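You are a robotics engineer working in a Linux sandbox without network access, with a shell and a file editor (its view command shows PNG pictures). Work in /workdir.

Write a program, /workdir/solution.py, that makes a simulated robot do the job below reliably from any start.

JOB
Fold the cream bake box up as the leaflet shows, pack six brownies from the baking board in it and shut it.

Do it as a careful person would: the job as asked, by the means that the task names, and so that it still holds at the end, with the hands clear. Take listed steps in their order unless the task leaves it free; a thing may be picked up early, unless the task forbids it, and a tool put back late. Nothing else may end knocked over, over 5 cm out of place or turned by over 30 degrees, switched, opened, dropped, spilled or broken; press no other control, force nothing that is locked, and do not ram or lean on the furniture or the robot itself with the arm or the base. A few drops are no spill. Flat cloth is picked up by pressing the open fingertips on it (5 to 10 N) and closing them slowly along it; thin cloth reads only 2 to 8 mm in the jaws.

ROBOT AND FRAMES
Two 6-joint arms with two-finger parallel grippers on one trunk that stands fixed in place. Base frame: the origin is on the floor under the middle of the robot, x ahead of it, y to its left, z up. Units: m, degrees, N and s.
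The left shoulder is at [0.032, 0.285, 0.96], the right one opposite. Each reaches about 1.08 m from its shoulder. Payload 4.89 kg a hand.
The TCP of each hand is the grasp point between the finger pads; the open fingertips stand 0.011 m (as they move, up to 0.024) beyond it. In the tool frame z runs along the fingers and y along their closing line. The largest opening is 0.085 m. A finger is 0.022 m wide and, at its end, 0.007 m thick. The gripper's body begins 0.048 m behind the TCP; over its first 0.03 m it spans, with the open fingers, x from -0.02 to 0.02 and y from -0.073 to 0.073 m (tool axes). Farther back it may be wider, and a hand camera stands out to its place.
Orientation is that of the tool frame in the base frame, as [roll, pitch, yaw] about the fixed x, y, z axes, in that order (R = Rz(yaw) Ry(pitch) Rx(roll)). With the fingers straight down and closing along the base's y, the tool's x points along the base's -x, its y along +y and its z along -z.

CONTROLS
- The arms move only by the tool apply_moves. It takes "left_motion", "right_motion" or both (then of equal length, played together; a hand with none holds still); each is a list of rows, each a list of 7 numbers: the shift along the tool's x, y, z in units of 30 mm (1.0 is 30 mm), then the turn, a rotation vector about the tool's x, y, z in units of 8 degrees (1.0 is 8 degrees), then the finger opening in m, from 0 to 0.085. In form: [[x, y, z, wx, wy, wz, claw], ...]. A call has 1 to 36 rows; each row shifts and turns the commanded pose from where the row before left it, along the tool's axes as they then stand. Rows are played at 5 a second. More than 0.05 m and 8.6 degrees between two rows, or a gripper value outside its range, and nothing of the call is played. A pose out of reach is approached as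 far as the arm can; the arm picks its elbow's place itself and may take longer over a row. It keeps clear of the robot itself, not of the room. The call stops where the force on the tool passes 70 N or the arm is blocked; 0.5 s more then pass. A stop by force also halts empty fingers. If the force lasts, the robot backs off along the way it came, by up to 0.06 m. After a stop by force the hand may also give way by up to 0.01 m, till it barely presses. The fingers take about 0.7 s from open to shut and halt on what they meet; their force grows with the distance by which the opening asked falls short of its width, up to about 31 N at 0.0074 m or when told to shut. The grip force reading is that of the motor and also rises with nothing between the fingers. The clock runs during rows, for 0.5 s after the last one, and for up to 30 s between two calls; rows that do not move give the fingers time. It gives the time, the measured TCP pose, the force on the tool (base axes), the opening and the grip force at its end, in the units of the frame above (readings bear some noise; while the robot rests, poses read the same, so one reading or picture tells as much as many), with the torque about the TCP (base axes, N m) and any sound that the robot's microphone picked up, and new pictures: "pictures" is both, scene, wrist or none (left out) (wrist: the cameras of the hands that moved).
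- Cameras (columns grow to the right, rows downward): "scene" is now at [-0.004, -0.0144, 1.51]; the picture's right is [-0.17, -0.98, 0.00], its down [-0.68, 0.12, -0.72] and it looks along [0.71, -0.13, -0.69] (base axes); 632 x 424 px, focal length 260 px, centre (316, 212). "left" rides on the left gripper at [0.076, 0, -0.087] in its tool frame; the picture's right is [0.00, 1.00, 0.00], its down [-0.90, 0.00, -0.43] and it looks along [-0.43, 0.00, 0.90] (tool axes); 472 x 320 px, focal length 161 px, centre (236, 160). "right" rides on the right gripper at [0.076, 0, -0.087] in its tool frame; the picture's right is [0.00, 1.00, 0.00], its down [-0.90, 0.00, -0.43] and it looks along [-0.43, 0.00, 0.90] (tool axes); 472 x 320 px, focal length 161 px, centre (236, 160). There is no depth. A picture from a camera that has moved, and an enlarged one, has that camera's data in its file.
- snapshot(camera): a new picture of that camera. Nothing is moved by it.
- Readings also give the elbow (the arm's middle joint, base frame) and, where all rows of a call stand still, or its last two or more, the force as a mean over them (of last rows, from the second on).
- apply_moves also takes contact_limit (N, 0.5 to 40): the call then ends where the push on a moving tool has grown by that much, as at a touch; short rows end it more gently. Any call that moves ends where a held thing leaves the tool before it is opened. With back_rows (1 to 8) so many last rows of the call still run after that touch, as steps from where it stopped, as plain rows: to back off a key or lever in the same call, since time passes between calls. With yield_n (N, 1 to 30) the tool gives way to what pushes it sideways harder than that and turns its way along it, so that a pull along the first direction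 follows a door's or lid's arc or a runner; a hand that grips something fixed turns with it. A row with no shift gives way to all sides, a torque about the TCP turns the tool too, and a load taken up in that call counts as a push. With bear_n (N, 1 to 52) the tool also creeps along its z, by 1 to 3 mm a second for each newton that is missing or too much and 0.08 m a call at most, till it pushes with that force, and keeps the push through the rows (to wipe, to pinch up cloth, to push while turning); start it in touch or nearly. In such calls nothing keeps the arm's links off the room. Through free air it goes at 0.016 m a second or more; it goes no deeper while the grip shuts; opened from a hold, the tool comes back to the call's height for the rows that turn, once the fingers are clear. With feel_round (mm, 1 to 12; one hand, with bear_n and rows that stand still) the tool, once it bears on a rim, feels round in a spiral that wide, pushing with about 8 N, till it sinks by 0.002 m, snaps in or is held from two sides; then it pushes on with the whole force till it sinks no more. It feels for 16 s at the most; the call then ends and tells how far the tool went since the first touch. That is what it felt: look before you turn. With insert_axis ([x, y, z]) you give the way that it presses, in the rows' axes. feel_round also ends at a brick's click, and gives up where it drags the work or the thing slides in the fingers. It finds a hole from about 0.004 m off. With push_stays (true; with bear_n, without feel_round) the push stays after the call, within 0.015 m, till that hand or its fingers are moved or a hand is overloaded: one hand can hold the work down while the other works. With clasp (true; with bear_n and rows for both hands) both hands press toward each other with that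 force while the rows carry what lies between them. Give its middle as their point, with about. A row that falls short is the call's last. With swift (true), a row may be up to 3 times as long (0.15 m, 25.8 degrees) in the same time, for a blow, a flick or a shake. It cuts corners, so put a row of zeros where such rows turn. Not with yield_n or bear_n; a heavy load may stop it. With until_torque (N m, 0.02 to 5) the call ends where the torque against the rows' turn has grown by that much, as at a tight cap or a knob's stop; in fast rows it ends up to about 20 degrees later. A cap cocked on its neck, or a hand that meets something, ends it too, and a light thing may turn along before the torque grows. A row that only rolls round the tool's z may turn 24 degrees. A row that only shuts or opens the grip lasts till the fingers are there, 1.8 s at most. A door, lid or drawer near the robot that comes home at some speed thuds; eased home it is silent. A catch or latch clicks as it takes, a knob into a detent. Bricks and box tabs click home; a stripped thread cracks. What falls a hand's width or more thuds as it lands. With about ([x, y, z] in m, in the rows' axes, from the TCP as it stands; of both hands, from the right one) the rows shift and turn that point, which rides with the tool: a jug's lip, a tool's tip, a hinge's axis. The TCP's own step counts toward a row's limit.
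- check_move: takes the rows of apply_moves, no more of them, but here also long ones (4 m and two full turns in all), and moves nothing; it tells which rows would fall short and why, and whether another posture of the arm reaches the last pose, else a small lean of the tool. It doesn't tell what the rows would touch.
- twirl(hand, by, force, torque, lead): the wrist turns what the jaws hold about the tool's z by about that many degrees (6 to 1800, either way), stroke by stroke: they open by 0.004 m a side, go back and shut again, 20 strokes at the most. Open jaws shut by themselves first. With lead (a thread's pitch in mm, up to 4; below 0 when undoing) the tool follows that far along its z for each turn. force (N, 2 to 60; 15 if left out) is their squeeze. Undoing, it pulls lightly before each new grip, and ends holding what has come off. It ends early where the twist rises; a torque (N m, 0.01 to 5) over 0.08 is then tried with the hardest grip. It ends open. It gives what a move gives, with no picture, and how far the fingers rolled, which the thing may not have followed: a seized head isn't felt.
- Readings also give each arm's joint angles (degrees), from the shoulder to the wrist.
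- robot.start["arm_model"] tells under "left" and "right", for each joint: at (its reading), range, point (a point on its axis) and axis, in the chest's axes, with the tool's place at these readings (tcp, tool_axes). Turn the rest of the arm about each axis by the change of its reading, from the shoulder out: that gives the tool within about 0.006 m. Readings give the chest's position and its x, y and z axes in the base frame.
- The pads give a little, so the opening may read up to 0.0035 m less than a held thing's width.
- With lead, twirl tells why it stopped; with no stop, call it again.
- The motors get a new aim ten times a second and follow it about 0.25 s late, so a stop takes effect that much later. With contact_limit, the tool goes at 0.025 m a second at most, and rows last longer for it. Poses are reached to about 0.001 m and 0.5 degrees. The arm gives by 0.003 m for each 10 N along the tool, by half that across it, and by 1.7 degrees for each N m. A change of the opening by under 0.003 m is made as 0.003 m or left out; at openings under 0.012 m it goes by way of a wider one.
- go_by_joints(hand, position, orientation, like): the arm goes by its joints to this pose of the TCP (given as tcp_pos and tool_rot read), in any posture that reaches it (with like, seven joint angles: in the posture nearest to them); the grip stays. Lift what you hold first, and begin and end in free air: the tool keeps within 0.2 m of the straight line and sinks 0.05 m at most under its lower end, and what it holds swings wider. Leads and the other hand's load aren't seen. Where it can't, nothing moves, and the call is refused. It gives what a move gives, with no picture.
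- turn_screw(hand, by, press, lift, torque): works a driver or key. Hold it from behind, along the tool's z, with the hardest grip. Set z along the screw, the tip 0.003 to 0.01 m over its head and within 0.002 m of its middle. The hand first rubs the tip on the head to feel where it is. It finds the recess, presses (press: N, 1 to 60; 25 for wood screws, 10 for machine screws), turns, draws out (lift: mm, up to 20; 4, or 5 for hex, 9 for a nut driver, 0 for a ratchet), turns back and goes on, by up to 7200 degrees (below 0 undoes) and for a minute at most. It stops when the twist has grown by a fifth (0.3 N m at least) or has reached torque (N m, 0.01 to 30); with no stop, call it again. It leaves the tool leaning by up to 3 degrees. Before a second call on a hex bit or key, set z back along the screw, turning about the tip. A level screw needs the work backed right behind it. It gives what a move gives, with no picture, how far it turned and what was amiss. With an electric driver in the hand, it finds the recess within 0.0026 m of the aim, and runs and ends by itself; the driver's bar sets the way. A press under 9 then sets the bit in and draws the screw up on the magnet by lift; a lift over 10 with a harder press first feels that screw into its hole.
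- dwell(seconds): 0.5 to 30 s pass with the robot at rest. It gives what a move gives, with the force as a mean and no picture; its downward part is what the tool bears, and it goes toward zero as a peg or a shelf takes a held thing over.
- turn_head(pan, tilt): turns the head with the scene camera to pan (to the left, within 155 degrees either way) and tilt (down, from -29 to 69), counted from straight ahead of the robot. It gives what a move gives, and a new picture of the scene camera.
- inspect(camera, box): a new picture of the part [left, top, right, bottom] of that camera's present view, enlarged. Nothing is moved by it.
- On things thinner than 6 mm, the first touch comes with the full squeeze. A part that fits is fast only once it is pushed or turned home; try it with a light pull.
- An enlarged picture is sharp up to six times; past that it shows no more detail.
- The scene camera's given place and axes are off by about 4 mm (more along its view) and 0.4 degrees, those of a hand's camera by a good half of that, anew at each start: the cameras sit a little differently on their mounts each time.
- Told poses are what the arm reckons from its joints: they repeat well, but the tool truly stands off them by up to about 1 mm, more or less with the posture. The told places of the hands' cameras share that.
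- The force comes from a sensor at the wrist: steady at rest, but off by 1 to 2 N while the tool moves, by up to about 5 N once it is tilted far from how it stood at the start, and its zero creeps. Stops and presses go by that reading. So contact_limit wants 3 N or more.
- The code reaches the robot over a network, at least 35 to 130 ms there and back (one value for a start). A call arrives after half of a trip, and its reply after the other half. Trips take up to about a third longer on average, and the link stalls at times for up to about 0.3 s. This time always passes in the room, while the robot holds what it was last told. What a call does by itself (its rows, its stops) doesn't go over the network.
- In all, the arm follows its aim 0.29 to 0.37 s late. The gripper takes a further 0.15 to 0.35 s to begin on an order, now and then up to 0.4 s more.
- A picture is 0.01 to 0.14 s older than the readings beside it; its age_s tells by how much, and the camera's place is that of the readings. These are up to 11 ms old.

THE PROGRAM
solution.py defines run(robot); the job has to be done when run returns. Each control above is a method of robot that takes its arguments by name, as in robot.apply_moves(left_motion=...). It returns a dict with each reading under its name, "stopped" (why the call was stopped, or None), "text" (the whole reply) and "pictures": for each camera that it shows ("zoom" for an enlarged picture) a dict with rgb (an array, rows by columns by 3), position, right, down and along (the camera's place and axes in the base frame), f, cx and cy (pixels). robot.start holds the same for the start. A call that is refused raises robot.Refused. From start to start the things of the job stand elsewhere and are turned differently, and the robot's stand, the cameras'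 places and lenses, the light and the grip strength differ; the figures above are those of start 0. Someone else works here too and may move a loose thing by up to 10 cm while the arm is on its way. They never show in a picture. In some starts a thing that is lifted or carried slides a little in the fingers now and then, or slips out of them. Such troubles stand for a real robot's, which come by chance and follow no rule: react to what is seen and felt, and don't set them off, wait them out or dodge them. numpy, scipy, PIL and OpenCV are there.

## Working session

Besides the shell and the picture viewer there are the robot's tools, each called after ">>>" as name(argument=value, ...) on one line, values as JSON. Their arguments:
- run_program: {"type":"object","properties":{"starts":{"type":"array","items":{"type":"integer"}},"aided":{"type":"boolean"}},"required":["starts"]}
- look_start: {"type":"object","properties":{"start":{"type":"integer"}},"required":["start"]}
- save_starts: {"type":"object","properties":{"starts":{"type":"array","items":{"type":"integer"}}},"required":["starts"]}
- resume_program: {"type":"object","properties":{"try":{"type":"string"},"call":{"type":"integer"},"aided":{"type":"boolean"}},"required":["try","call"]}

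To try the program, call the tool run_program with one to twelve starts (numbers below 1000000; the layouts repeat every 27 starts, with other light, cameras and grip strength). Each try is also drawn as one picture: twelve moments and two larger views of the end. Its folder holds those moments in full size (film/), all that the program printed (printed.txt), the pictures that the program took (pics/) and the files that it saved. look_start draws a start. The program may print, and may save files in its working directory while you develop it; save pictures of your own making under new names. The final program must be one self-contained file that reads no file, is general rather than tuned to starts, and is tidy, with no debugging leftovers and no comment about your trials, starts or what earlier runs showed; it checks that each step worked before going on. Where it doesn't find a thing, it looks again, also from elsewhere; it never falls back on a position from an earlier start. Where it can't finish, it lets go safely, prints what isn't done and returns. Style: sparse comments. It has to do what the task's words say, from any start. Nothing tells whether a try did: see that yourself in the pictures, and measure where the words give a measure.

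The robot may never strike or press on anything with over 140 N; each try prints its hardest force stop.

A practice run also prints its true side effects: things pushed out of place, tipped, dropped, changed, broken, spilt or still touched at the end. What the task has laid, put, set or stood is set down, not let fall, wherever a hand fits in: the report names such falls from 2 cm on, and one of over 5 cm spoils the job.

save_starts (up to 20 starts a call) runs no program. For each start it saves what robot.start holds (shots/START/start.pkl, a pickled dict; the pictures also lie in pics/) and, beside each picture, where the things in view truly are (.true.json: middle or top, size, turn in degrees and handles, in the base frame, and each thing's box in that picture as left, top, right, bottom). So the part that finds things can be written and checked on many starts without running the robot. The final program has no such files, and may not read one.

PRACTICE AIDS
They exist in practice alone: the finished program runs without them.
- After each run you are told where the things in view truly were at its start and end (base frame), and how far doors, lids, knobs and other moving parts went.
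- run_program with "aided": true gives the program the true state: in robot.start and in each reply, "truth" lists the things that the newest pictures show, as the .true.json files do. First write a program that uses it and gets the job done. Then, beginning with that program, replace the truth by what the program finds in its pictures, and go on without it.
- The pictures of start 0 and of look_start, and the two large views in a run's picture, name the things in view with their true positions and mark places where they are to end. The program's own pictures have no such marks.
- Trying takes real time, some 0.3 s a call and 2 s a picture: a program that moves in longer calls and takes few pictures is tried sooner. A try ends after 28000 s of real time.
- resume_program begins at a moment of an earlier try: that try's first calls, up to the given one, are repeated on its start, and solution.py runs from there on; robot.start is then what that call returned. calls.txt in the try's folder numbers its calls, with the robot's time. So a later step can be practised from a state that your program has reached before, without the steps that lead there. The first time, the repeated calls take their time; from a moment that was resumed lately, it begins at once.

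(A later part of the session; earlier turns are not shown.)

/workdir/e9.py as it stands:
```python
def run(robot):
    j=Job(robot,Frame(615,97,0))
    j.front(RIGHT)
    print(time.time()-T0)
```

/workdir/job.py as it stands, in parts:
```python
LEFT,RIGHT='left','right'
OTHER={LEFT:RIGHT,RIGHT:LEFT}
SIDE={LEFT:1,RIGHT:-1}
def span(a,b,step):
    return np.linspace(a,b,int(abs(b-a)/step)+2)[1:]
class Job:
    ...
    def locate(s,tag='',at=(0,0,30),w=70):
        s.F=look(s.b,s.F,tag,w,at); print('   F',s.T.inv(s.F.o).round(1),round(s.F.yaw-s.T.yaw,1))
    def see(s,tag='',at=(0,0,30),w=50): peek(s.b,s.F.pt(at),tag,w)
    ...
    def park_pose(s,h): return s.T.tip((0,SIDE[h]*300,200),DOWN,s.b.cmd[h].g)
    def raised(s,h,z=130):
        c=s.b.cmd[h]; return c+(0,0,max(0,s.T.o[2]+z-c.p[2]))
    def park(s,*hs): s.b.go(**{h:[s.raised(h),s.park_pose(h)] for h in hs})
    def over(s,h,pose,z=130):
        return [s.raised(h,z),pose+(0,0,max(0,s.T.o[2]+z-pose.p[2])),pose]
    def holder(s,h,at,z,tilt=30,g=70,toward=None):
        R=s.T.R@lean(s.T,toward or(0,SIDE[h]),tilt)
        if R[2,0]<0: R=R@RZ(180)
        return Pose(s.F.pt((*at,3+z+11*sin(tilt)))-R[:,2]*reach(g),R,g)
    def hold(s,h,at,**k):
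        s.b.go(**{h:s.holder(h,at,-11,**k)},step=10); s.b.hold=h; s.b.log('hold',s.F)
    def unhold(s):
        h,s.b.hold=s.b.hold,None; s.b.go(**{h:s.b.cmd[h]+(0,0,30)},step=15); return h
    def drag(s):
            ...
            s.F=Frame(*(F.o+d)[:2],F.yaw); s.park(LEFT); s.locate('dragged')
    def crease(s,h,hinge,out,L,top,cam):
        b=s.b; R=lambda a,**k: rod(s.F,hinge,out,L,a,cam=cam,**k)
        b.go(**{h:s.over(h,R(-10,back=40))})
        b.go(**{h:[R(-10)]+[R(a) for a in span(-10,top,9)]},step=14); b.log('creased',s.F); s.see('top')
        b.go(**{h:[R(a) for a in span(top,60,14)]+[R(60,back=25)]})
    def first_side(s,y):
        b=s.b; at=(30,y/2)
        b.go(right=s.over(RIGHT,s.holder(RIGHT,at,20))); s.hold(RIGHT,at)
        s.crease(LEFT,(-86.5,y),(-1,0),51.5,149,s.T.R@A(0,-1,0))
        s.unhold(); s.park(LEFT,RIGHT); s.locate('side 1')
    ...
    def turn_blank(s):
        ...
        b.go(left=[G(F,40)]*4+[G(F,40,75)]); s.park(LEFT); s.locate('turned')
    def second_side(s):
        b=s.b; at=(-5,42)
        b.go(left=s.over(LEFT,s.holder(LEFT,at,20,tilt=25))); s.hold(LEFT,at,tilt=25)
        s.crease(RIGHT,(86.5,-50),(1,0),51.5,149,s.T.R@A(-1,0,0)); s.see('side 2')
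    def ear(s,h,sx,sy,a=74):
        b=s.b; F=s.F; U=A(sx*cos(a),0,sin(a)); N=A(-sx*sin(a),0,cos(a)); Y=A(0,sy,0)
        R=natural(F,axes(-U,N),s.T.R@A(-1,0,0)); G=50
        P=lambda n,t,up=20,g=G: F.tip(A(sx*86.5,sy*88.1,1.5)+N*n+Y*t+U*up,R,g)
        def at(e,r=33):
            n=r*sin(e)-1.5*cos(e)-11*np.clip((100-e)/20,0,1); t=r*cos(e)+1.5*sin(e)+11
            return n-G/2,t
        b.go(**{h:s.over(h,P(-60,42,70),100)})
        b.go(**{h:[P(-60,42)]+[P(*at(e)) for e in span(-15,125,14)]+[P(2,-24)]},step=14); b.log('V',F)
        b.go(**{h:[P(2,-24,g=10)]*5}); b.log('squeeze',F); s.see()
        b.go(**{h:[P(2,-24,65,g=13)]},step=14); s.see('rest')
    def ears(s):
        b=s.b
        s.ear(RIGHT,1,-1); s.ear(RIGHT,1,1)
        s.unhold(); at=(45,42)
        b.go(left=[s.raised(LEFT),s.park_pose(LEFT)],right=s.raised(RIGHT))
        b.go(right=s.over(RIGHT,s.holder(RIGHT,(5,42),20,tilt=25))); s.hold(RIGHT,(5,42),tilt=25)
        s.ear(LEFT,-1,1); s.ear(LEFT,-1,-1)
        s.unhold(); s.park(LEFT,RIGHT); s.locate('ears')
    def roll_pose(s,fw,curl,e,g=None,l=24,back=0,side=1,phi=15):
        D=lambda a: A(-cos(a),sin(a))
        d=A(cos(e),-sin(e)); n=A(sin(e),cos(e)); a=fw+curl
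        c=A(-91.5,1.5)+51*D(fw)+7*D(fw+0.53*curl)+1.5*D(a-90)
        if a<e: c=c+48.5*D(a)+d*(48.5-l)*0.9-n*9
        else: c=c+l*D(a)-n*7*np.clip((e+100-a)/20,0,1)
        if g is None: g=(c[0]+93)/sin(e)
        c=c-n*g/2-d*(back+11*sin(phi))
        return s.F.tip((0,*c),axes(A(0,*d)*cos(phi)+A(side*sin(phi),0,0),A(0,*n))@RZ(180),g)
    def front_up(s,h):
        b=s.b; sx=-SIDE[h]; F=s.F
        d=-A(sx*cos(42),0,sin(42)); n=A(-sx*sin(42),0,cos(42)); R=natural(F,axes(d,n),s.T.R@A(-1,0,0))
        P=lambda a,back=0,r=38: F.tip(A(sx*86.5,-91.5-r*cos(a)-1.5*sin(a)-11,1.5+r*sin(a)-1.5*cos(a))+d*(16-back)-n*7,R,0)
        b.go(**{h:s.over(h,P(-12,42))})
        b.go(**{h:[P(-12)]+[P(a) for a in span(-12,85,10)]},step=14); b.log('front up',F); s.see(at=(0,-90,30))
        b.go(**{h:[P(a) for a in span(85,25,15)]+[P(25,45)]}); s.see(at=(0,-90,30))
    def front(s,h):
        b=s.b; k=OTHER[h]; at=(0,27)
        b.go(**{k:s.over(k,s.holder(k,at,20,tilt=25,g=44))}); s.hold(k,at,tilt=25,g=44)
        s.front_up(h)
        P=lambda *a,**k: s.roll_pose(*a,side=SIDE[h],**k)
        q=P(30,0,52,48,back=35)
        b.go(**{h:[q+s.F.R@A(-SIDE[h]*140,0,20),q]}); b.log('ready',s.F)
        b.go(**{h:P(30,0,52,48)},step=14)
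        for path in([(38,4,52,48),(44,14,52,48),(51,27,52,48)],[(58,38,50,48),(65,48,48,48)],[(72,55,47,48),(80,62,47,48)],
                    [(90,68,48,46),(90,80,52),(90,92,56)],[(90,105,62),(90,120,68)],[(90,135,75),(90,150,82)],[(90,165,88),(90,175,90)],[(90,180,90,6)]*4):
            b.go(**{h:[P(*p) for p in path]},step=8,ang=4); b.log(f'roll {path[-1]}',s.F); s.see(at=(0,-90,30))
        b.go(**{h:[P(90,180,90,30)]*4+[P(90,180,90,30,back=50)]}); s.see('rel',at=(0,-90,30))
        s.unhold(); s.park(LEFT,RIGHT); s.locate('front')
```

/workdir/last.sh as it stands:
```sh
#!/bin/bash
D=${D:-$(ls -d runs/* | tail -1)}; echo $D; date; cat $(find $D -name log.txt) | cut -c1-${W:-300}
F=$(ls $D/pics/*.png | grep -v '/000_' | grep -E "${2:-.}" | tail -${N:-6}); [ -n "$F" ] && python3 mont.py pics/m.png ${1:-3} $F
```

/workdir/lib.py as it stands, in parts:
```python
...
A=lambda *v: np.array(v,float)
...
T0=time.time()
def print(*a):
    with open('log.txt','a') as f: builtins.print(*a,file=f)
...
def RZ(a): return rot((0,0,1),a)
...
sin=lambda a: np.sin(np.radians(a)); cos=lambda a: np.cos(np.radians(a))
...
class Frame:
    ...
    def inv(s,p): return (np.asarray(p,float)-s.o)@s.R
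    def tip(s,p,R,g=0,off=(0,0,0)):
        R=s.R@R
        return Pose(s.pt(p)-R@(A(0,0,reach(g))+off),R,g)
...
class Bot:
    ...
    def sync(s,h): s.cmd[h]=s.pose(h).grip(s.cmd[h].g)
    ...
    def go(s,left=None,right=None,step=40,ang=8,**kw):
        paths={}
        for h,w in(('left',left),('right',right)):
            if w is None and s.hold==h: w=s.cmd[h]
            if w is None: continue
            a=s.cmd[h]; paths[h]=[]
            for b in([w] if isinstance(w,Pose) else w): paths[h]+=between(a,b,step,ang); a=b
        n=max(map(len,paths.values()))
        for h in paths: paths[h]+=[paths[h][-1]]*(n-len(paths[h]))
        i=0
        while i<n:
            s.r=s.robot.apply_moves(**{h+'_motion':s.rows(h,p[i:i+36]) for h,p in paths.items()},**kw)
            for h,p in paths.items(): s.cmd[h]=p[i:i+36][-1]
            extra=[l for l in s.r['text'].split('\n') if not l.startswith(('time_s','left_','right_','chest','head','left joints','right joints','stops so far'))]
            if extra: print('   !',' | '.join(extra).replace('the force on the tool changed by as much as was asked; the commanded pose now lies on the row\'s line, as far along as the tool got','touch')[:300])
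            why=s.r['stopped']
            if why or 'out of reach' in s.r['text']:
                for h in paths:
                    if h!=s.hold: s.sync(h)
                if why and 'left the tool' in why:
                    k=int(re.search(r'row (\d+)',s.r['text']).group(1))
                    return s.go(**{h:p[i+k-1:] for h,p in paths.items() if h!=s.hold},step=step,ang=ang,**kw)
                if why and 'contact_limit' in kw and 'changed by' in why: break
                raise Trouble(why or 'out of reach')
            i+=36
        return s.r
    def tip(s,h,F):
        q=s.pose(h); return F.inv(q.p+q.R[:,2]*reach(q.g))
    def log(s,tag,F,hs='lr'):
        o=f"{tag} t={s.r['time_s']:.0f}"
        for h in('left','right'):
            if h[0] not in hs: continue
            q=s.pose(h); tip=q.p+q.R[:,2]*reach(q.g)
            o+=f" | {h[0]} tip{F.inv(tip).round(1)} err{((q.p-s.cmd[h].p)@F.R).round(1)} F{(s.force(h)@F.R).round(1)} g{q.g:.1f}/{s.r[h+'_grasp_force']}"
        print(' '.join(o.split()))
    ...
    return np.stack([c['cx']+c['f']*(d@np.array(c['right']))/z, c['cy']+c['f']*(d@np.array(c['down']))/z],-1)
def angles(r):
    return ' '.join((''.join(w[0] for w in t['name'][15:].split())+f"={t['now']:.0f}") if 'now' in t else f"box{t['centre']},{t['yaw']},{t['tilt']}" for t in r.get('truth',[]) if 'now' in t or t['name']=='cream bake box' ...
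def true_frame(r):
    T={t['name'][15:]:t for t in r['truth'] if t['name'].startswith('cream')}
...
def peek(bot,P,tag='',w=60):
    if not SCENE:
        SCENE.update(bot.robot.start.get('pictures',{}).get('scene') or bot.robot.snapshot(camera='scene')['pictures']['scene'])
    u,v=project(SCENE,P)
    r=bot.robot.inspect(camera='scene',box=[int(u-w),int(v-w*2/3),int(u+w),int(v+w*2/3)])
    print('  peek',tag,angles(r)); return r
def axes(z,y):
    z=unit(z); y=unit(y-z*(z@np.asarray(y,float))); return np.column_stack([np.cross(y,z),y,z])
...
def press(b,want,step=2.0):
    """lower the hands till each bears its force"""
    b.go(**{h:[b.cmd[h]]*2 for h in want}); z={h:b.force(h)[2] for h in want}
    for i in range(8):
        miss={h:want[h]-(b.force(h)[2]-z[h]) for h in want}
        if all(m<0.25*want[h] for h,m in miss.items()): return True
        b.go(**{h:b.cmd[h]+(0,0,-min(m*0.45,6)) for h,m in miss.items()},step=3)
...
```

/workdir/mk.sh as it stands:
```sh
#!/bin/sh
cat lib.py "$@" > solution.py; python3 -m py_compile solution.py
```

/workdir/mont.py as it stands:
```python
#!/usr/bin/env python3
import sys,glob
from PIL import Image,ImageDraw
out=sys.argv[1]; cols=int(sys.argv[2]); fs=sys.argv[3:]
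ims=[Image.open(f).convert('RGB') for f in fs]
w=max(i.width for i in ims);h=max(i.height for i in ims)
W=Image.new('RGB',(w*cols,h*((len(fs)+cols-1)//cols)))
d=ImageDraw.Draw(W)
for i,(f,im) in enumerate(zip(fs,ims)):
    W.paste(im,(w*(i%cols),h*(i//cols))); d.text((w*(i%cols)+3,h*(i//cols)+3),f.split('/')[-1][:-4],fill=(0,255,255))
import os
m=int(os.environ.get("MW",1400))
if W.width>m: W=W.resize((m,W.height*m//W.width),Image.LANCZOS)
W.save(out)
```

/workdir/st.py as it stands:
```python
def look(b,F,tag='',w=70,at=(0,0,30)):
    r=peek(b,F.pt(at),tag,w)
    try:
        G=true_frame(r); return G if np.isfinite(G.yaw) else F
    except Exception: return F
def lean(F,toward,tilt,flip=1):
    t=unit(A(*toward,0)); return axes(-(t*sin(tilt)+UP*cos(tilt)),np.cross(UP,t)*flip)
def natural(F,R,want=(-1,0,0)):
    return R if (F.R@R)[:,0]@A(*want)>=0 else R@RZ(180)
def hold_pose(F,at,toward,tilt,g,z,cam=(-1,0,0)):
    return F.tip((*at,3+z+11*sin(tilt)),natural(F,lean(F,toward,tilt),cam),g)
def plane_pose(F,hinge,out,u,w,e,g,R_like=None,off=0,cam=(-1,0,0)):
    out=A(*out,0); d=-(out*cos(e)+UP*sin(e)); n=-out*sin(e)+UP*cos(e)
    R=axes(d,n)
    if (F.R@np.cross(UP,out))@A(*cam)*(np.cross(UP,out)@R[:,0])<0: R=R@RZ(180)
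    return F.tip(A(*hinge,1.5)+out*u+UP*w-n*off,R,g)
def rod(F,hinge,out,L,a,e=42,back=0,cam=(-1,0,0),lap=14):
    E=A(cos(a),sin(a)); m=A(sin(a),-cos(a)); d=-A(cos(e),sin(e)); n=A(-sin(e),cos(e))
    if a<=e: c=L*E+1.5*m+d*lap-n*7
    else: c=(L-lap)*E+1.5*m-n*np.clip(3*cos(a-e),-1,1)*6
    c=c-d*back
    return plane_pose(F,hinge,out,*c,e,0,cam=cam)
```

>>> resume_program(try="014_start2", call=59, aided=true)

```text
start 2: the program ran to its end; ended at 168 s after 32 calls; force stops 0; side effects: none; picture: runs/017_start2/film.png
truly, at the start (base frame, m): cream bake box middle [0.767, 0.048, 0.741], turned -14.0 degrees; brownie middle [0.909, -0.24, 0.761], turned 155.0 degrees; cream bake box inside top [0.768, 0.05, 0.743], turned -14.0 degrees; brownie middle [0.874, -0.315, 0.761], turned 155.0 degrees; brownie middle [0.77, -0.359, 0.761], turned 158.0 degrees; brownie middle [0.839, -0.39, 0.761], turned 155.0 degrees; brownie middle [0.805, -0.283, 0.761], turned 153.0 degrees; brownie middle [0.839, -0.208, 0.761], turned 151.0 degrees; cream bake box left side middle [0.659, 0.075, 0.741], turned to 0.0 degrees (shut 90.0, open 0.0); cream bake box left back ear middle [0.687, 0.189, 0.741], turned to 0.0 degrees (shut 90.0, open 0.0); cream bake box back wall middle [0.796, 0.162, 0.741], turned to -0.0 degrees (shut 90.0, open 0.0); cream bake box left front ear middle [0.63, -0.039, 0.741], turned to -0.0 degrees (shut 90.0, open 0.0); cream bake box left lid wing middle [0.725, 0.299, 0.741], turned to 0.0 degrees (shut 90.0, open 0.0); cream bake box lid middle [0.823, 0.271, 0.741], turned to 0.0 degrees (shut 90.0, open 0.0); cream bake box front wall middle [0.739, -0.065, 0.741], turned to -0.0 degrees (shut 90.0,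 open 0.0); cream bake box wall top middle [0.732, -0.093, 0.741], turned to -0.0 degrees (shut 90.0, open 0.0)
truly, at the end (base frame, m): cream bake box middle [0.673, 0.096, 0.741], turned -89.0 degrees; brownie middle [0.909, -0.24, 0.761], turned 155.0 degrees; cream bake box inside top [0.674, 0.096, 0.743], turned -89.0 degrees; brownie middle [0.874, -0.315, 0.761], turned 155.0 degrees; brownie middle [0.77, -0.359, 0.761], turned 158.0 degrees; brownie middle [0.839, -0.39, 0.761], turned 155.0 degrees; brownie middle [0.805, -0.283, 0.761], turned 153.0 degrees; brownie middle [0.839, -0.208, 0.761], turned 151.0 degrees; cream bake box left side middle [0.67, 0.197, 0.762], turned to 54.8 degrees (shut 90.0, open 0.0); cream bake box right side middle [0.675, -0.005, 0.763], turned to 55.4 degrees (shut 90.0, open 0.0); cream bake box right front ear middle [0.587, 0.017, 0.779], turned to 91.4 degrees (shut 90.0, open 0.0); cream bake box left front ear middle [0.583, 0.172, 0.779], turned to 90.7 degrees (shut 90.0, open 0.0); cream bake box left back ear middle [0.757, 0.176, 0.779], turned to 93.8 degrees (shut 90.0, open 0.0); cream bake box right back ear middle [0.762, 0.02, 0.779], turned to 91.2 degrees (shut 90.0, open 0.0); baking board middle [0.839, -0.299, 0.745], turned 155.0 degrees; cream bake box inner wall middle [0.548, 0.094, 0.818], turned to 1.5 degrees (shut 90.0, open 0.0)
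truly, parts that move: cream bake box left side turns from 90 (shut) to 0 (open) degrees: 0 at the start, 0 to 71 on the way, 54.8 at the end; cream bake box left back ear turns from 90 (shut) to 0 (open) degrees: 0 at the start, 0 to 94 on the way, 93.8 at the end; cream bake box back wall turns from 90 (shut) to 0 (open) degrees: -0 at the start, -0 to 0.3 on the way, 0.2 at the end; cream bake box left front ear turns from 90 (shut) to 0 (open) degrees: -0 at the start, -0 to 156.3 on the way, 90.7 at the end; cream bake box left lid wing turns from 90 (shut) to 0 (open) degrees: 0 at the start, 0 to 0 on the way, 0 at the end; cream bake box lid turns from 90 (shut) to 0 (open) degrees: 0 at the start, 0 to 0 on the way, 0 at the end; cream bake box front wall turns from 90 (shut) to 0 (open) degrees: -0 at the start, -0.1 to 117.8 on the way, 81.1 at the end; cream bake box wall top turns from 90 (shut) to 0 (open) degrees: -0 at the start, -0 to 13.4 on the way, 2.3 at the end
```

```bash
cd /workdir && W=260 N=12 bash last.sh 4
```

```text
runs/017_start2
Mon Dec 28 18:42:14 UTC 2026
hold t=128 | l tip[-0.4 27.9 7. ] err[-0.4 0.9 10.1] F[ 1. -4.2 23.1] g45.1/5.1 | r tip[300.3 -16.1 200.1] err[-0.2 -0.5 0.2] F[-0.2 0.1 -0.2] g70.1/0.0
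front up t=134 | l tip[-0.7 28.1 6.9] err[-0.6 1.1 10. ] F[ 0.7 -2.7 24.5] g45.1/5.2 | r tip[ 79.7 -109.7 22.4] err[ 0.3 -2.2 -0.8] F[-0.7 -3.4 -1.2] g0.0/27.2
  peek  box[0.631, 0.098, 0.741],-90.0,0 rfe=92 lbe=94 ls=71 bw=0 rbe=91 fw=81 wt=0 rs=71
  peek  box[0.631, 0.098, 0.741],-90.0,0 rfe=92 lbe=94 ls=71 bw=0 rbe=91 rs=71 lfe=91 wt=0
ready t=141 | l tip[-0.8 28.3 6.9] err[-0.7 1.3 10. ] F[ 2.1 -2.3 24.1] g45.1/4.8 | r tip[ 1.1 -221. 45. ] err[ 1. -0.7 -0.7] F[-0.4 1.8 -0.7] g48.8/0.0
roll (51, 27, 52, 48) t=145 | l tip[-0.8 28.4 6.9] err[-0.7 1.4 10. ] F[ 1. -2.6 24.5] g45.1/4.9 | r tip[ 0.4 -159.9 53.2] err[ 0.4 -0.8 -0.7] F[-0.7 0.5 -1.3] g48.4/0.1
  peek  box[0.632, 0.098, 0.741],-90.0,0 iw=1 wt=2 lbe=94 fw=61 ls=71 bw=0 rbe=91 rs=71
roll (65, 48, 48, 48) t=147 | l tip[-0.8 28.4 6.9] err[-0.7 1.4 10. ] F[ 1.1 -2.6 24.2] g45.1/4.9 | r tip[ 0. -131.1 58.4] err[-0. -1.1 -0.5] F[-0.2 0.2 -0.4] g48.8/0.1
  peek  box[0.632, 0.098, 0.741],-90.0,0 iw=2 wt=3 fw=78 lbe=94 ls=71 rfe=92 bw=0 rbe=91
roll (80, 62, 47, 48) t=149 | l tip[-0.8 28.4 6.9] err[-0.7 1.4 10. ] F[ 1.4 -2.5 24. ] g45.1/5.1 | r tip[ 0.1 -102.1 58.5] err[-0. -1.6 -0.2] F[-0.8 -0.8 -0.2] g48.8/0.1
  peek  box[0.632, 0.098, 0.741],-90.0,0 wt=5 iw=3 fw=96 rfe=107 lbe=94 ls=71 lfe=108 bw=0
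roll (90, 92, 56) t=151 | l tip[-0.9 28.9 6.8] err[-0.8 1.9 10. ] F[ 1.5 0.5 23. ] g45.1/4.2 | r tip[ -0.5 -80.7 55.6] err[-0.5 -1.8 5.4] F[-0.4 -3.4 11.2] g39.1/2.8
  peek  box[0.632, 0.098, 0.741],-90.0,0 wt=13 iw=8 fw=108 lbe=94 ls=65 bw=-0 rfe=151 rbe=91
roll (90, 120, 68) t=153 | l tip[-1. 28.7 6.8] err[-0.9 1.6 9.9] F[ 1. -1.4 24.1] g45.1/4.3 | r tip[ -0.3 -80.7 43.9] err[-0.4 -1.5 2. ] F[-2.8 -2.9 5.6] g34.0/0.3
  peek  box[0.632, 0.098, 0.741],-90.0,0 wt=8 iw=4 fw=110 lbe=94 rfe=150 ls=62 bw=-0 lfe=150
roll (90, 150, 82) t=154 | l tip[-1. 29.1 6.7] err[-0.9 2.2 9.9] F[ 1.3 1.6 22.3] g45.1/4.7 | r tip[ -0.7 -84.6 38.6] err[-0.8 -2.3 3.6] F[-0.3 -6.7 10.1] g22.1/0.1
  peek  box[0.632, 0.098, 0.741],-90.0,0 wt=0 iw=-0 fw=118 lbe=94 bw=0 ls=51 rfe=157 lfe=156
roll (90, 175, 90) t=156 | l tip[-1. 29.3 6.8] err[-0.9 2.4 9.9] F[ 1.5 2.6 22.1] g45.6/5.7 | r tip[ -0.1 -88.1 35.8] err[-0.3 -1.6 4.6] F[ 0.7 -7.3 11.4] g12.0/0.1
  peek  box[0.632, 0.098, 0.741],-90.0,0 wt=1 fw=117 iw=0 bw=0 lbe=94 rfe=154 ls=50 lfe=152
roll (90, 180, 90, 6) t=158 | l tip[-1.1 29.5 6.8] err[-1. 2.6 9.9] F[ 1.4 3.2 22.3] g45.6/5.3 | r tip[ 0. -86.6 34.7] err[-0.2 -1.2 4. ] F[ 0.1 -7.1 10.1] g5.3/0.1
  peek  box[0.633, 0.098, 0.741],-90.0,0 wt=3 fw=116 iw=2 rfe=149 bw=0 lbe=94 ls=50 lfe=148
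  peek rel box[0.633, 0.098, 0.741],-90.0,0 iw=3 wt=4 fw=102 lbe=94 bw=0 ls=52 rfe=109 rbe=91
   ! stopped in row 2 (left hand): the held thing left the tool; the commanded pose is now the measured one
  peek front box[0.673, 0.096, 0.741],-89.0,0 ls=55 rs=55 rfe=91 lfe=91 lbe=94 rbe=91 iw=2
   F [57.7 -0.7  0. ] -89.0
81.66878509521484
```

```bash
cd /workdir
python3 - <<'E'
s=open('job.py').read()
i=s.index("    def front(s,h)")
s=s[:i]+'''    def fork_pose(s,fw,a,g,t=16,side=1,phi=20):
        D=lambda a: A(0,-cos(a),sin(a))
        c=A(0,-91.5,1.5)+51*D(fw)+7*D(fw+.2*(a-fw))+t*D(a)
        return s.F.tip(c,axes(-D(a)*cos(phi)+A(side*sin(phi),0,0),D(a+90))@RZ(180),g)
    def front(s,h):
        b=s.b; k=OTHER[h]; at=(0,27); see=lambda t='': s.see(t,at=(0,-90,30))
        b.go(**{k:s.over(k,s.holder(k,at,20,tilt=25,g=44))}); s.hold(k,at,tilt=25,g=44)
        s.front_up(h)
        K=lambda *a,**k: s.fork_pose(*a,side=SIDE[h],**k)
        q=K(44,44,60,70)
        b.go(**{h:[s.raised(h,110),q]}); see('ready')
        b.go(**{h:[K(44,44,60)]+[K(44,44,9)]*4},step=14); b.log('fork',s.F); see()
        for path in([(42,60),(38,75),(33,90)],[(27,103),(20,116),(12,130)]):
            b.go(**{h:[K(*p,9) for p in path]},step=10,ang=6); b.log(f'twist {path[-1]}',s.F); see()
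        b.go(**{h:[K(22,115,9),K(32,100,30),K(32,100,50),K(32,100,50,70)]},step=14); see('rel')
        P=lambda *a,**k: s.roll_pose(*a,side=SIDE[h],**k)
        q=P(22,55,52,48,back=15)
        b.go(**{h:[q+s.F.R@A(0,0,70),q]}); b.log('ready',s.F); see()
        for path in([(22,55,52,48),(35,62,52,48),(48,70,52,48),(60,78,52,48)],[(70,82,52,46),(80,85,54,44),(90,92,56)],
                    [(90,105,62),(90,120,68)],[(90,135,75),(90,150,82)],[(90,165,88),(90,175,90)],[(90,180,90,6)]*4):
            b.go(**{h:[P(*p) for p in path]},step=8,ang=4); b.log(f'roll {path[-1]}',s.F); see()
        b.go(**{h:[P(90,180,90,30)]*4+[P(90,180,90,30,back=50)]}); see('rel')
        s.unhold(); s.park(LEFT,RIGHT); s.locate('front')
'''
s=s.replace("span(-12,85,10)","span(-12,88,10)").replace("span(85,25,15)","span(88,25,15)")
open('job.py','w').write(s)
s=open('lib.py').read()
s=s.replace("print('  peek',tag,angles(r)); return r","print('  peek',tag,angles(r)); return r")
s=s.replace("def angles(r):\n    return ' '.join(","def angles(r):\n    return ' '.join(sorted(").replace("t['name']=='cream bake box')\n","t['name']=='cream bake box'))\n")
open('lib.py','w').write(s)
E
sh mk.sh st.py job.py e9.py
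```

```text
(no output)
```

>>> resume_program(try="014_start2", call=59, aided=true)

```text
start 2: the program ran to its end; ended at 183 s after 39 calls; force stops 0; side effects: none; picture: runs/018_start2/film.png
truly, at the start (base frame, m): cream bake box middle [0.767, 0.048, 0.741], turned -14.0 degrees; brownie middle [0.909, -0.24, 0.761], turned 155.0 degrees; cream bake box inside top [0.768, 0.05, 0.743], turned -14.0 degrees; brownie middle [0.874, -0.315, 0.761], turned 155.0 degrees; brownie middle [0.77, -0.359, 0.761], turned 158.0 degrees; brownie middle [0.839, -0.39, 0.761], turned 155.0 degrees; brownie middle [0.805, -0.283, 0.761], turned 153.0 degrees; brownie middle [0.839, -0.208, 0.761], turned 151.0 degrees; cream bake box left side middle [0.659, 0.075, 0.741], turned to 0.0 degrees (shut 90.0, open 0.0); cream bake box left back ear middle [0.687, 0.189, 0.741], turned to 0.0 degrees (shut 90.0, open 0.0); cream bake box back wall middle [0.796, 0.162, 0.741], turned to -0.0 degrees (shut 90.0, open 0.0); cream bake box left front ear middle [0.63, -0.039, 0.741], turned to -0.0 degrees (shut 90.0, open 0.0); cream bake box left lid wing middle [0.725, 0.299, 0.741], turned to 0.0 degrees (shut 90.0, open 0.0); cream bake box lid middle [0.823, 0.271, 0.741], turned to 0.0 degrees (shut 90.0, open 0.0); cream bake box front wall middle [0.739, -0.065, 0.741], turned to -0.0 degrees (shut 90.0, open 0.0); cream bake box wall top middle [0.732, -0.093, 0.741], turned to -0.0 degrees (shut 90.0, open 0.0)
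truly, at the end (base frame, m): cream bake box middle [0.667, 0.098, 0.742], turned -90.0 degrees; brownie middle [0.909, -0.24, 0.761], turned 155.0 degrees; cream bake box inside top [0.668, 0.098, 0.743], turned -90.0 degrees; brownie middle [0.874, -0.315, 0.761], turned 155.0 degrees; brownie middle [0.77, -0.359, 0.761], turned 158.0 degrees; brownie middle [0.839, -0.39, 0.761], turned 155.0 degrees; brownie middle [0.805, -0.283, 0.761], turned 153.0 degrees; brownie middle [0.839, -0.208, 0.761], turned 151.0 degrees; cream bake box right side middle [0.667, 0.003, 0.766], turned to 71.6 degrees (shut 90.0, open 0.0); cream bake box left side middle [0.666, 0.193, 0.766], turned to 71.0 degrees (shut 90.0, open 0.0); cream bake box right front ear middle [0.579, 0.031, 0.775], turned to 91.5 degrees (shut 90.0, open 0.0); cream bake box left front ear middle [0.578, 0.165, 0.775], turned to 90.7 degrees (shut 90.0, open 0.0); baking board middle [0.839, -0.299, 0.745], turned 155.0 degrees; cream bake box right back ear middle [0.754, 0.031, 0.775], turned to 91.2 degrees (shut 90.0, open 0.0); cream bake box left back ear middle [0.753, 0.166, 0.775], turned to 93.8 degrees (shut 90.0, open 0.0); cream bake box inner wall middle [0.546, 0.098, 0.814], turned to 43.8 degrees (shut 90.0, open 0.0)
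truly, parts that move: cream bake box left side turns from 90 (shut) to 0 (open) degrees: 0 at the start, 0 to 73.3 on the way, 71 at the end; cream bake box left back ear turns from 90 (shut) to 0 (open) degrees: 0 at the start, 0 to 94 on the way, 93.8 at the end; cream bake box back wall turns from 90 (shut) to 0 (open) degrees: -0 at the start, -2.9 to -0 on the way, -2.9 at the end; cream bake box left front ear turns from 90 (shut) to 0 (open) degrees: -0 at the start, -0 to 112.9 on the way, 90.7 at the end; cream bake box left lid wing turns from 90 (shut) to 0 (open) degrees: 0 at the start, 0 to 0 on the way, 0 at the end; cream bake box lid turns from 90 (shut) to 0 (open) degrees: 0 at the start, 0 to 0 on the way, 0 at the end; cream bake box front wall turns from 90 (shut) to 0 (open) degrees: -0 at the start, -0.1 to 96.4 on the way, 63.5 at the end; cream bake box wall top turns from 90 (shut) to 0 (open) degrees: -0 at the start, -0 to 12.7 on the way, 2.1 at the end
```

```bash
cd /workdir && W=260 N=16 bash last.sh 4
```

```text
runs/018_start2
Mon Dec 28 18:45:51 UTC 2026
hold t=128 | l tip[-0.6 28. 7. ] err[-0.5 1. 10.1] F[ 1. -2.3 23. ] g45.1/4.6 | r tip[300.3 -16.1 200.1] err[-0.2 -0.5 0.2] F[-0.4 0.1 -0.6] g70.1/0.0
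front up t=134 | l tip[-0.9 28.2 6.9] err[-0.8 1.2 10. ] F[ 0.5 -2.6 24.4] g45.1/5.3 | r tip[ 80. -107.3 22.6] err[ 0.6 -2. -0.8] F[-1.9 -3.3 -0.2] g0.0/27.5
  peek  box[0.631, 0.098, 0.741],-90.0,0 bw=0 fw=85 lbe=94 ls=71 rbe=91 rfe=92 rs=71 wt=0
  peek  box[0.631, 0.098, 0.741],-90.0,0 bw=0 lbe=94 lfe=91 ls=71 rbe=91 rfe=92 rs=71 wt=0
  peek ready box[0.632, 0.098, 0.741],-90.0,0 bw=0 fw=40 iw=0 lbe=94 ls=71 rbe=91 rs=71 wt=0
fork t=144 | l tip[-0.9 28.5 6.9] err[-0.8 1.5 10. ] F[ 1.1 -2.5 24.2] g45.1/5.4 | r tip[ 0.1 -144.3 52.6] err[ 0.1 0.4 -0.4] F[-0.7 1.9 -0.4] g9.6/0.1
  peek  box[0.632, 0.098, 0.741],-90.0,0 bw=0 fw=42 iw=0 lbe=94 ls=71 rbe=91 rfe=92 wt=0
twist (33, 90) t=148 | l tip[-0.8 28.5 6.9] err[-0.7 1.5 10. ] F[ 1.6 -2.4 23.9] g45.1/5.1 | r tip[ 0.7 -138.3 50. ] err[ 0.7 0.8 -0.2] F[-2.4 3.6 0.4] g9.2/4.0
  peek  box[0.632, 0.098, 0.741],-90.0,0 bw=0 fw=42 iw=30 lbe=94 ls=71 rbe=91 rfe=92 wt=8
   ! stopped in row 8 (right hand): the held thing left the tool; the commanded pose is now the measured one
twist (12, 130) t=152 | l tip[-0.9 29.9 8.6] err[-0.9 2.7 11.9] F[ 1.2 -0.4 3.6] g43.9/0.8 | r tip[ -0.1 -137.5 29. ] err[-0. -0.7 0.5] F[-2. -3.1 6. ] g7.9/0.4
  peek  box[0.632, 0.098, 0.742],-90.0,2 bw=-2 fw=29 iw=89 lbe=94 lfe=91 ls=71 rfe=92 wt=13
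  peek rel box[0.631, 0.098, 0.741],-90.0,0 bw=-0 fw=40 iw=44 lbe=94 ls=71 rbe=91 rs=71 wt=1
ready t=159 | l tip[-1. 28.9 7.5] err[-1. 1.9 10.8] F[ 1.1 -0.3 1.6] g43.9/0.1 | r tip[ -0.3 -186.1 43.4] err[-0.2 -0.7 -0.6] F[-0.8 1.5 -0.4] g47.3/0.1
  peek  box[0.631, 0.098, 0.741],-90.0,0 bw=-0 fw=40 iw=44 lbe=94 ls=71 rbe=91 rs=71 wt=1
roll (60, 78, 52, 48) t=162 | l tip[-1. 28.9 7.5] err[-1. 1.9 10.8] F[0.8 0.3 1.4] g43.9/0.1 | r tip[ 0. -124.4 54. ] err[ 0.1 -1.2 -0.1] F[-0.7 -0.1 1.5] g47.3/0.1
  peek  box[0.631, 0.098, 0.741],-90.0,0 bw=-0 fw=71 iw=54 lbe=94 lfe=91 ls=71 rfe=91 wt=3
roll (90, 92, 56) t=164 | l tip[-1.2 29.4 8.6] err[-1.2 2.3 11.9] F[ 0.2 -0.2 3.8] g43.9/0.6 | r tip[ -1. -80.2 54.6] err[-1. -1.1 4.5] F[-2.5 -1.9 9.5] g39.1/2.9
  peek  box[0.632, 0.098, 0.742],-90.0,1 bw=-1 fw=96 iw=60 lbe=94 lfe=113 ls=71 rfe=111 wt=9
   ! stopped in row 4 (right hand): the held thing left the tool; the commanded pose is now the measured one
roll (90, 120, 68) t=169 | l tip[-1. 30.3 11.6] err[-1.1 3. 14.9] F[ 0.5 -0.6 3. ] g43.9/0.3 | r tip[ -1.2 -79.5 43.3] err[-1.2 0. 1.5] F[-2.7 -0.4 5.9] g34.0/2.7
  peek  box[0.634, 0.098, 0.743],-90.0,4 bw=-2 fw=94 iw=57 lbe=94 lfe=103 ls=71 rfe=103 wt=4
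roll (90, 150, 82) t=171 | l tip[-1.1 30.7 12.3] err[-1.2 3.3 15.6] F[ 1.1 -0.3 4.3] g43.9/0.9 | r tip[ -0.8 -82. 39. ] err[-0.8 0.5 3.5] F[-2.3 -2.5 10.2] g28.8/7.7
  peek  box[0.636, 0.098, 0.743],-90.0,5 bw=-3 fw=96 iw=61 lbe=94 lfe=108 ls=72 rfe=109 wt=6
roll (90, 175, 90) t=173 | l tip[-1. 30.8 13.7] err[-1. 3.4 16.9] F[ 1. -0.1 7.5] g44.4/1.7 | r tip[ -1. -85.4 39.1] err[-1.1 1.1 7.3] F[-1.3 -3. 17. ] g26.4/16.3
  peek  box[0.636, 0.098, 0.743],-90.0,7 bw=-3 fw=96 iw=63 lbe=94 lfe=110 ls=73 rfe=111 wt=7
roll (90, 180, 90, 6) t=174 | l tip[-1.1 31.4 15. ] err[-1.1 3.9 18.2] F[1.1 0.5 8.7] g44.4/1.8 | r tip[ -1.1 -86.1 37.5] err[-1.2 -0.3 6.4] F[ 0.6 -5.8 16.5] g26.4/16.5
  peek  box[0.636, 0.098, 0.744],-90.0,8 bw=-3 fw=96 iw=64 lbe=94 lfe=112 ls=73 rfe=112 wt=8
  peek rel box[0.666, 0.098, 0.742],-90.0,0 fw=64 iw=47 lbe=94 lfe=91 ls=71 rfe=92 rs=72 wt=2
  peek front box[0.667, 0.098, 0.742],-90.0,0 iw=44 lbe=94 lfe=91 ls=71 rbe=91 rfe=92 rs=72
   F [51.7  1.3  0. ] -89.7
103.85708045959473
```

```bash
cd /workdir
python3 - <<'E'
s=open('lib.py').read()
s=s.replace("""                for h in paths:
                    if h!=s.hold: s.sync(h)
                if why and 'left the tool' in why:
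                    k=int(re.search(r'row (\\d+)',s.r['text']).group(1))
                    return s.go(**{h:p[i+k-1:] for h,p in paths.items() if h!=s.hold},step=step,ang=ang,**kw)""","""                for h in paths:
                    if why or h!=s.hold: s.sync(h)
                if why and 'left the tool' in why:
                    k=int(re.search(r'row (\\d+)',s.r['text']).group(1))
                    return s.go(**{h:p[i+k-1:] for h,p in paths.items()},step=step,ang=ang,**kw)""")
open('lib.py','w').write(s)
E
cat > e11.py <<'E'
def run(robot):
    s=j=Job(robot,Frame(615,97,0)); b=j.b; at=(0,27)
    b.go(left=s.over(LEFT,s.holder(LEFT,at,20,tilt=25,g=44))); s.hold(LEFT,at,tilt=25,g=44)
    R=lambda a,**k: rod(s.F,(86.5,-50),(1,0),51.5,a,cam=(-1,0,0),**k)
    b.go(right=s.over(RIGHT,R(-10,back=40)))
    b.go(right=[R(-10)]+[R(a) for a in span(-10,60,9)],step=14)
    for top,n in((147,0),(147,0),(147,5),(147,10),(147,20),(160,0)):
        b.go(right=[R(a) for a in span(60,top,12)]); b.log(f'top {top} {n}',s.F); s.see()
        if n:
            b.go(right=[R(top)]*int(n*5)); b.log('dwelt',s.F); s.see()
        b.go(right=[R(a) for a in span(top,55,14)]); s.see('rel')
    robot.dwell(seconds=10); s.see('later')
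    print(time.time()-T0)
E
sh mk.sh st.py job.py e11.py
```

```text
(no output)
```

>>> resume_program(try="013_start2", call=20, aided=true)

```text
start 2: the program ran to its end; ended at 139 s after 40 calls; force stops 0; side effects: bake box is still touched; picture: runs/019_start2/film.png
truly, at the start (base frame, m): cream bake box middle [0.767, 0.048, 0.741], turned -14.0 degrees; brownie middle [0.909, -0.24, 0.761], turned 155.0 degrees; cream bake box inside top [0.768, 0.05, 0.743], turned -14.0 degrees; brownie middle [0.874, -0.315, 0.761], turned 155.0 degrees; brownie middle [0.77, -0.359, 0.761], turned 158.0 degrees; brownie middle [0.839, -0.39, 0.761], turned 155.0 degrees; brownie middle [0.805, -0.283, 0.761], turned 153.0 degrees; brownie middle [0.839, -0.208, 0.761], turned 151.0 degrees; cream bake box left side middle [0.659, 0.075, 0.741], turned to 0.0 degrees (shut 90.0, open 0.0); cream bake box left back ear middle [0.687, 0.189, 0.741], turned to 0.0 degrees (shut 90.0, open 0.0); cream bake box back wall middle [0.796, 0.162, 0.741], turned to -0.0 degrees (shut 90.0, open 0.0); cream bake box left front ear middle [0.63, -0.039, 0.741], turned to -0.0 degrees (shut 90.0, open 0.0); cream bake box left lid wing middle [0.725, 0.299, 0.741], turned to 0.0 degrees (shut 90.0, open 0.0); cream bake box lid middle [0.823, 0.271, 0.741], turned to 0.0 degrees (shut 90.0, open 0.0); cream bake box front wall middle [0.739, -0.065, 0.741], turned to -0.0 degrees (shut 90.0, open 0.0); cream bake box wall top middle [0.732, -0.093, 0.741], turned to -0.0 degrees (shut 90.0, open 0.0)
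truly, at the end (base frame, m): cream bake box middle [0.633, 0.099, 0.741], turned -91.0 degrees; brownie middle [0.909, -0.24, 0.761], turned 155.0 degrees; cream bake box inside top [0.635, 0.099, 0.743], turned -91.0 degrees; brownie middle [0.874, -0.315, 0.761], turned 155.0 degrees; brownie middle [0.77, -0.359, 0.761], turned 158.0 degrees; brownie middle [0.839, -0.39, 0.761], turned 155.0 degrees; brownie middle [0.839, -0.208, 0.761], turned 151.0 degrees; cream bake box right side middle [0.631, 0.01, 0.767], turned to 83.2 degrees (shut 90.0, open 0.0); cream bake box right front ear middle [0.514, 0.009, 0.767], turned to -5.4 degrees (shut 90.0, open 0.0); cream bake box left side middle [0.635, 0.194, 0.766], turned to 70.6 degrees (shut 90.0, open 0.0); cream bake box back wall middle [0.75, 0.097, 0.741], turned to 0.0 degrees (shut 90.0, open 0.0); cream bake box left back ear middle [0.751, 0.192, 0.765], turned to -0.8 degrees (shut 90.0, open 0.0); cream bake box right back ear middle [0.748, 0.005, 0.767], turned to -5.4 degrees (shut 90.0, open 0.0); cream bake box front wall middle [0.516, 0.101, 0.741], turned to -0.1 degrees (shut 90.0, open 0.0); cream bake box left front ear middle [0.517, 0.197, 0.765], turned to -0.8 degrees (shut 90.0, open 0.0); cream bake box wall top middle [0.487, 0.102, 0.741], turned to 0.0 degrees (shut 90.0, open 0.0)
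truly, parts that move: cream bake box left side turns from 90 (shut) to 0 (open) degrees: 0 at the start, 0 to 70.6 on the way, 70.6 at the end; cream bake box left back ear turns from 90 (shut) to 0 (open) degrees: 0 at the start, -0.8 to 0 on the way, -0.8 at the end; cream bake box back wall turns from 90 (shut) to 0 (open) degrees: -0 at the start, -0.1 to -0 on the way, 0 at the end; cream bake box left front ear turns from 90 (shut) to 0 (open) degrees: -0 at the start, -0.8 to -0 on the way, -0.8 at the end; cream bake box left lid wing turns from 90 (shut) to 0 (open) degrees: 0 at the start, 0 to 0 on the way, 0 at the end; cream bake box lid turns from 90 (shut) to 0 (open) degrees: 0 at the start, 0 to 0 on the way, 0 at the end; cream bake box front wall turns from 90 (shut) to 0 (open) degrees: -0 at the start, -0.1 to -0 on the way, -0.1 at the end; cream bake box wall top turns from 90 (shut) to 0 (open) degrees: -0 at the start, -0 to -0 on the way, 0 at the end
```

```bash
cd /workdir && W=260 N=16 bash last.sh 4
```

```text
runs/019_start2
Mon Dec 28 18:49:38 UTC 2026
hold t=52 | l tip[ 0.2 27.1 6.9] err[ 0.2 0.2 10. ] F[ 1.3 -3.7 23.4] g45.6/5.6 | r tip[300.2 -15.3 200.1] err[ 0.2 -0.5 0.7] F[-0.4 0.2 -0.2] g70.1/0.0
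top 147 0 t=60 | l tip[-0.2 27.4 6.9] err[-0.2 0.5 10. ] F[ 0.9 -1.9 21.6] g45.6/4.0 | r tip[ 56.1 -49.8 30. ] err[3.3 0.2 3.4] F[ 6.5 -0.1 4. ] g0.0/29.0
  peek  box[0.631, 0.097, 0.741],-90.0,0 bw=-0 fw=-0 lbe=-1 ls=71 rbe=-6 rfe=-6 rs=138 wt=0
  peek rel box[0.631, 0.097, 0.741],-90.0,0 bw=-0 fw=-0 lbe=-1 lfe=-1 ls=71 rbe=-1 rfe=-1 rs=71
top 147 0 t=65 | l tip[-0.3 27.5 6.9] err[-0.3 0.6 10. ] F[-0. -1.5 21.8] g45.1/4.5 | r tip[ 56.4 -50. 28.9] err[ 3.6 -0. 2.3] F[ 7.4 -0.2 3.9] g0.0/29.2
  peek  box[0.631, 0.097, 0.741],-90.0,0 bw=-0 fw=-0 lbe=-1 ls=71 rbe=-7 rfe=-7 rs=138 wt=0
  peek rel box[0.631, 0.097, 0.741],-90.0,0 bw=-0 fw=-0 lbe=-1 lfe=-1 ls=71 rbe=-1 rfe=-1 rs=75
top 147 5 t=70 | l tip[-0.5 27.5 6.9] err[-0.4 0.6 10. ] F[-0. -1.4 21.6] g45.6/4.3 | r tip[ 56.2 -50.1 29.2] err[ 3.4 -0.1 2.6] F[ 6.1 -0. 3.8] g0.0/29.3
  peek  box[0.631, 0.097, 0.741],-90.0,0 bw=-0 fw=-0 lbe=-1 ls=71 rbe=-6 rfe=-6 rs=138 wt=0
dwelt t=76 | l tip[-0.9 27.5 6.9] err[-0.8 0.6 10. ] F[-1.2 -2.1 21.7] g45.6/5.0 | r tip[ 55.4 -50.4 29. ] err[ 2.6 -0.4 2.3] F[3.8 1. 3.6] g0.0/28.9
  peek  box[0.631, 0.098, 0.741],-90.0,0 bw=-0 fw=-0 lbe=-1 ls=71 rbe=-8 rfe=-8 rs=138 wt=0
  peek rel box[0.631, 0.098, 0.741],-90.0,0 bw=0 fw=-0 lbe=-1 lfe=-1 ls=71 rbe=-1 rfe=-1 rs=82
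top 147 10 t=81 | l tip[-0.9 27.6 6.9] err[-0.8 0.7 10. ] F[-1. -1.9 21.7] g45.6/5.2 | r tip[ 56.6 -50.2 28.8] err[ 3.8 -0.2 2.2] F[6.1 0.4 3.9] g0.0/29.0
  peek  box[0.631, 0.098, 0.741],-90.0,0 bw=-0 fw=-0 lbe=-1 ls=71 rbe=-5 rfe=-5 rs=138 wt=0
dwelt t=93 | l tip[-1.5 27.9 6.8] err[-1.4 0.9 9.9] F[-2.5 -1.3 21.4] g45.6/5.2 | r tip[ 55.3 -50.1 28.9] err[ 2.5 -0.1 2.2] F[3.2 0.2 4.1] g0.0/29.2
  peek  box[0.632, 0.099, 0.741],-91.0,0 bw=-0 fw=-0 lbe=-1 ls=71 rbe=-7 rfe=-7 rs=138 wt=0
  peek rel box[0.632, 0.099, 0.741],-91.0,0 bw=0 fw=-0 lbe=-1 lfe=-1 ls=71 rbe=-1 rfe=-1 rs=82
top 147 20 t=98 | l tip[-1.5 27.9 6.8] err[-1.4 0.9 9.9] F[-2.1 -1.4 21.4] g45.6/5.0 | r tip[ 56. -50.2 28.7] err[ 3.2 -0.2 2.1] F[5.5 0.3 3.5] g0.0/26.0
  peek  box[0.632, 0.098, 0.741],-91.0,0 bw=0 fw=-0 lbe=-1 ls=71 rbe=-4 rfe=-4 rs=137 wt=0
dwelt t=120 | l tip[-1.9 28.2 6.8] err[-1.8 1.2 9.9] F[-3.3 -1.8 20.9] g45.6/5.7 | r tip[ 54.7 -50. 29. ] err[ 1.9 -0. 2.3] F[2.9 0.5 3.6] g0.0/26.2
  peek  box[0.632, 0.099, 0.741],-91.0,0 bw=-0 fw=-0 lbe=-1 ls=71 rbe=-6 rfe=-6 rs=138 wt=0
  peek rel box[0.632, 0.099, 0.741],-91.0,0 bw=0 fw=-0 lbe=-1 lfe=-1 ls=71 rbe=-1 rfe=-1 rs=82
top 160 0 t=125 | l tip[-2.3 28.5 6.9] err[-2.1 1.4 10. ] F[-4.2 -0.8 20.9] g45.6/5.9 | r tip[ 52.4 -50.2 25.2] err[ 4.6 -0.2 5.1] F[13.7 -3.1 10.7] g0.0/25.8
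  peek  box[0.633, 0.1, 0.741],-91.0,0 bw=-0 fw=-0 lbe=-1 ls=71 rbe=-17 rfe=-17 rs=143 wt=0
  peek rel box[0.633, 0.1, 0.741],-91.0,0 bw=0 fw=-0 lbe=-1 lfe=-1 ls=71 rbe=-5 rfe=-5 rs=83
  peek later box[0.633, 0.099, 0.741],-91.0,0 bw=0 fw=-0 lbe=-1 lfe=-1 ls=71 rbe=-5 rfe=-5 rs=83
155.94296193122864
```

```bash
cd /workdir
python3 - <<'E'
s=open('job.py').read()
s=s.replace("s.holder(h,at,-11,**k)","s.holder(h,at,-16,**k)")
s=s.replace("def crease(s,h,hinge,out,L,top,cam):","def crease(s,h,hinge,out,L,top,cam,wait=5):")
s=s.replace("""step=14); b.log('creased',s.F); s.see('top')""","""step=14); b.log('creased',s.F); s.see('top')
        b.go(**{h:[R(top)]*(wait*5)}); b.log('held',s.F); s.see('top')""")
s=s.replace("51.5,149,","51.5,168,")
i=s.index("    def second_side(s):"); k=s.index("    def ear(s")
s=s[:i]+'''    def pin(s,h):
        b=s.b
        if b.hold==h: return
        if b.hold: s.unhold()
        k=OTHER[h]; b.go(**{h:s.raised(h),k:[s.raised(k),s.park_pose(k)]})
        b.go(**{h:s.over(h,s.holder(h,(0,27),20,tilt=25,g=44))}); s.hold(h,(0,27),tilt=25,g=44)
    def second_side(s):
        s.pin(LEFT); s.crease(RIGHT,(86.5,-50),(1,0),51.5,168,s.T.R@A(-1,0,0)); s.see('side 2')
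'''+s[k:]
i=s.index("    def ears(s):"); k=s.index("    def roll_pose(s")
s=s[:i]+'''    def ears(s):
        for h in(LEFT,RIGHT):
            s.pin(OTHER[h]); s.ear(h,-SIDE[h],1); s.ear(h,-SIDE[h],-1)
'''+s[k:]
s=s.replace("def ear(s,h,sx,sy,a=74)","def ear(s,h,sx,sy,a=86)").replace("P(-60,42,70)","P(-72,40,70)").replace("[P(-60,42)]+[P(*at(e)) for e in span(-15,125,14)]","[P(-72,40)]+[P(*at(e)) for e in span(-30,125,14)]")
s=s.replace("""        b.go(**{k:s.over(k,s.holder(k,at,20,tilt=25,g=44))}); s.hold(k,at,tilt=25,g=44)
        s.front_up(h)""","""        s.pin(k); s.front_up(h)""")
s=s.replace("[(27,103),(20,116),(12,130)]):","[(27,103),(20,116),(12,133)],[(12,133)]*25):").replace("[K(*p,9) for p in path]","[K(*p,8) for p in path]").replace("[K(44,44,9)]*4","[K(44,44,8)]*4")
open('job.py','w').write(s)
E
cat > e8.py <<'E'
def run(robot):
    T0f=Frame(615,0,0)
    v=max(T0f.inv(A(*t['centre'])*1000)[1] for t in robot.start['truth'] if t['name']=='brownie')+65+240
    print('v',v)
    j=Job(robot,Frame(615,max(v,60),0))
    y=j.drag(); j.first_side(y); j.turn_blank(); j.second_side(); j.ears()
    j.unhold(); j.park(LEFT,RIGHT); j.locate('ears'); j.front(RIGHT)
    print(time.time()-T0)
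E
sh mk.sh st.py job.py e8.py
```

```text
(no output)
```

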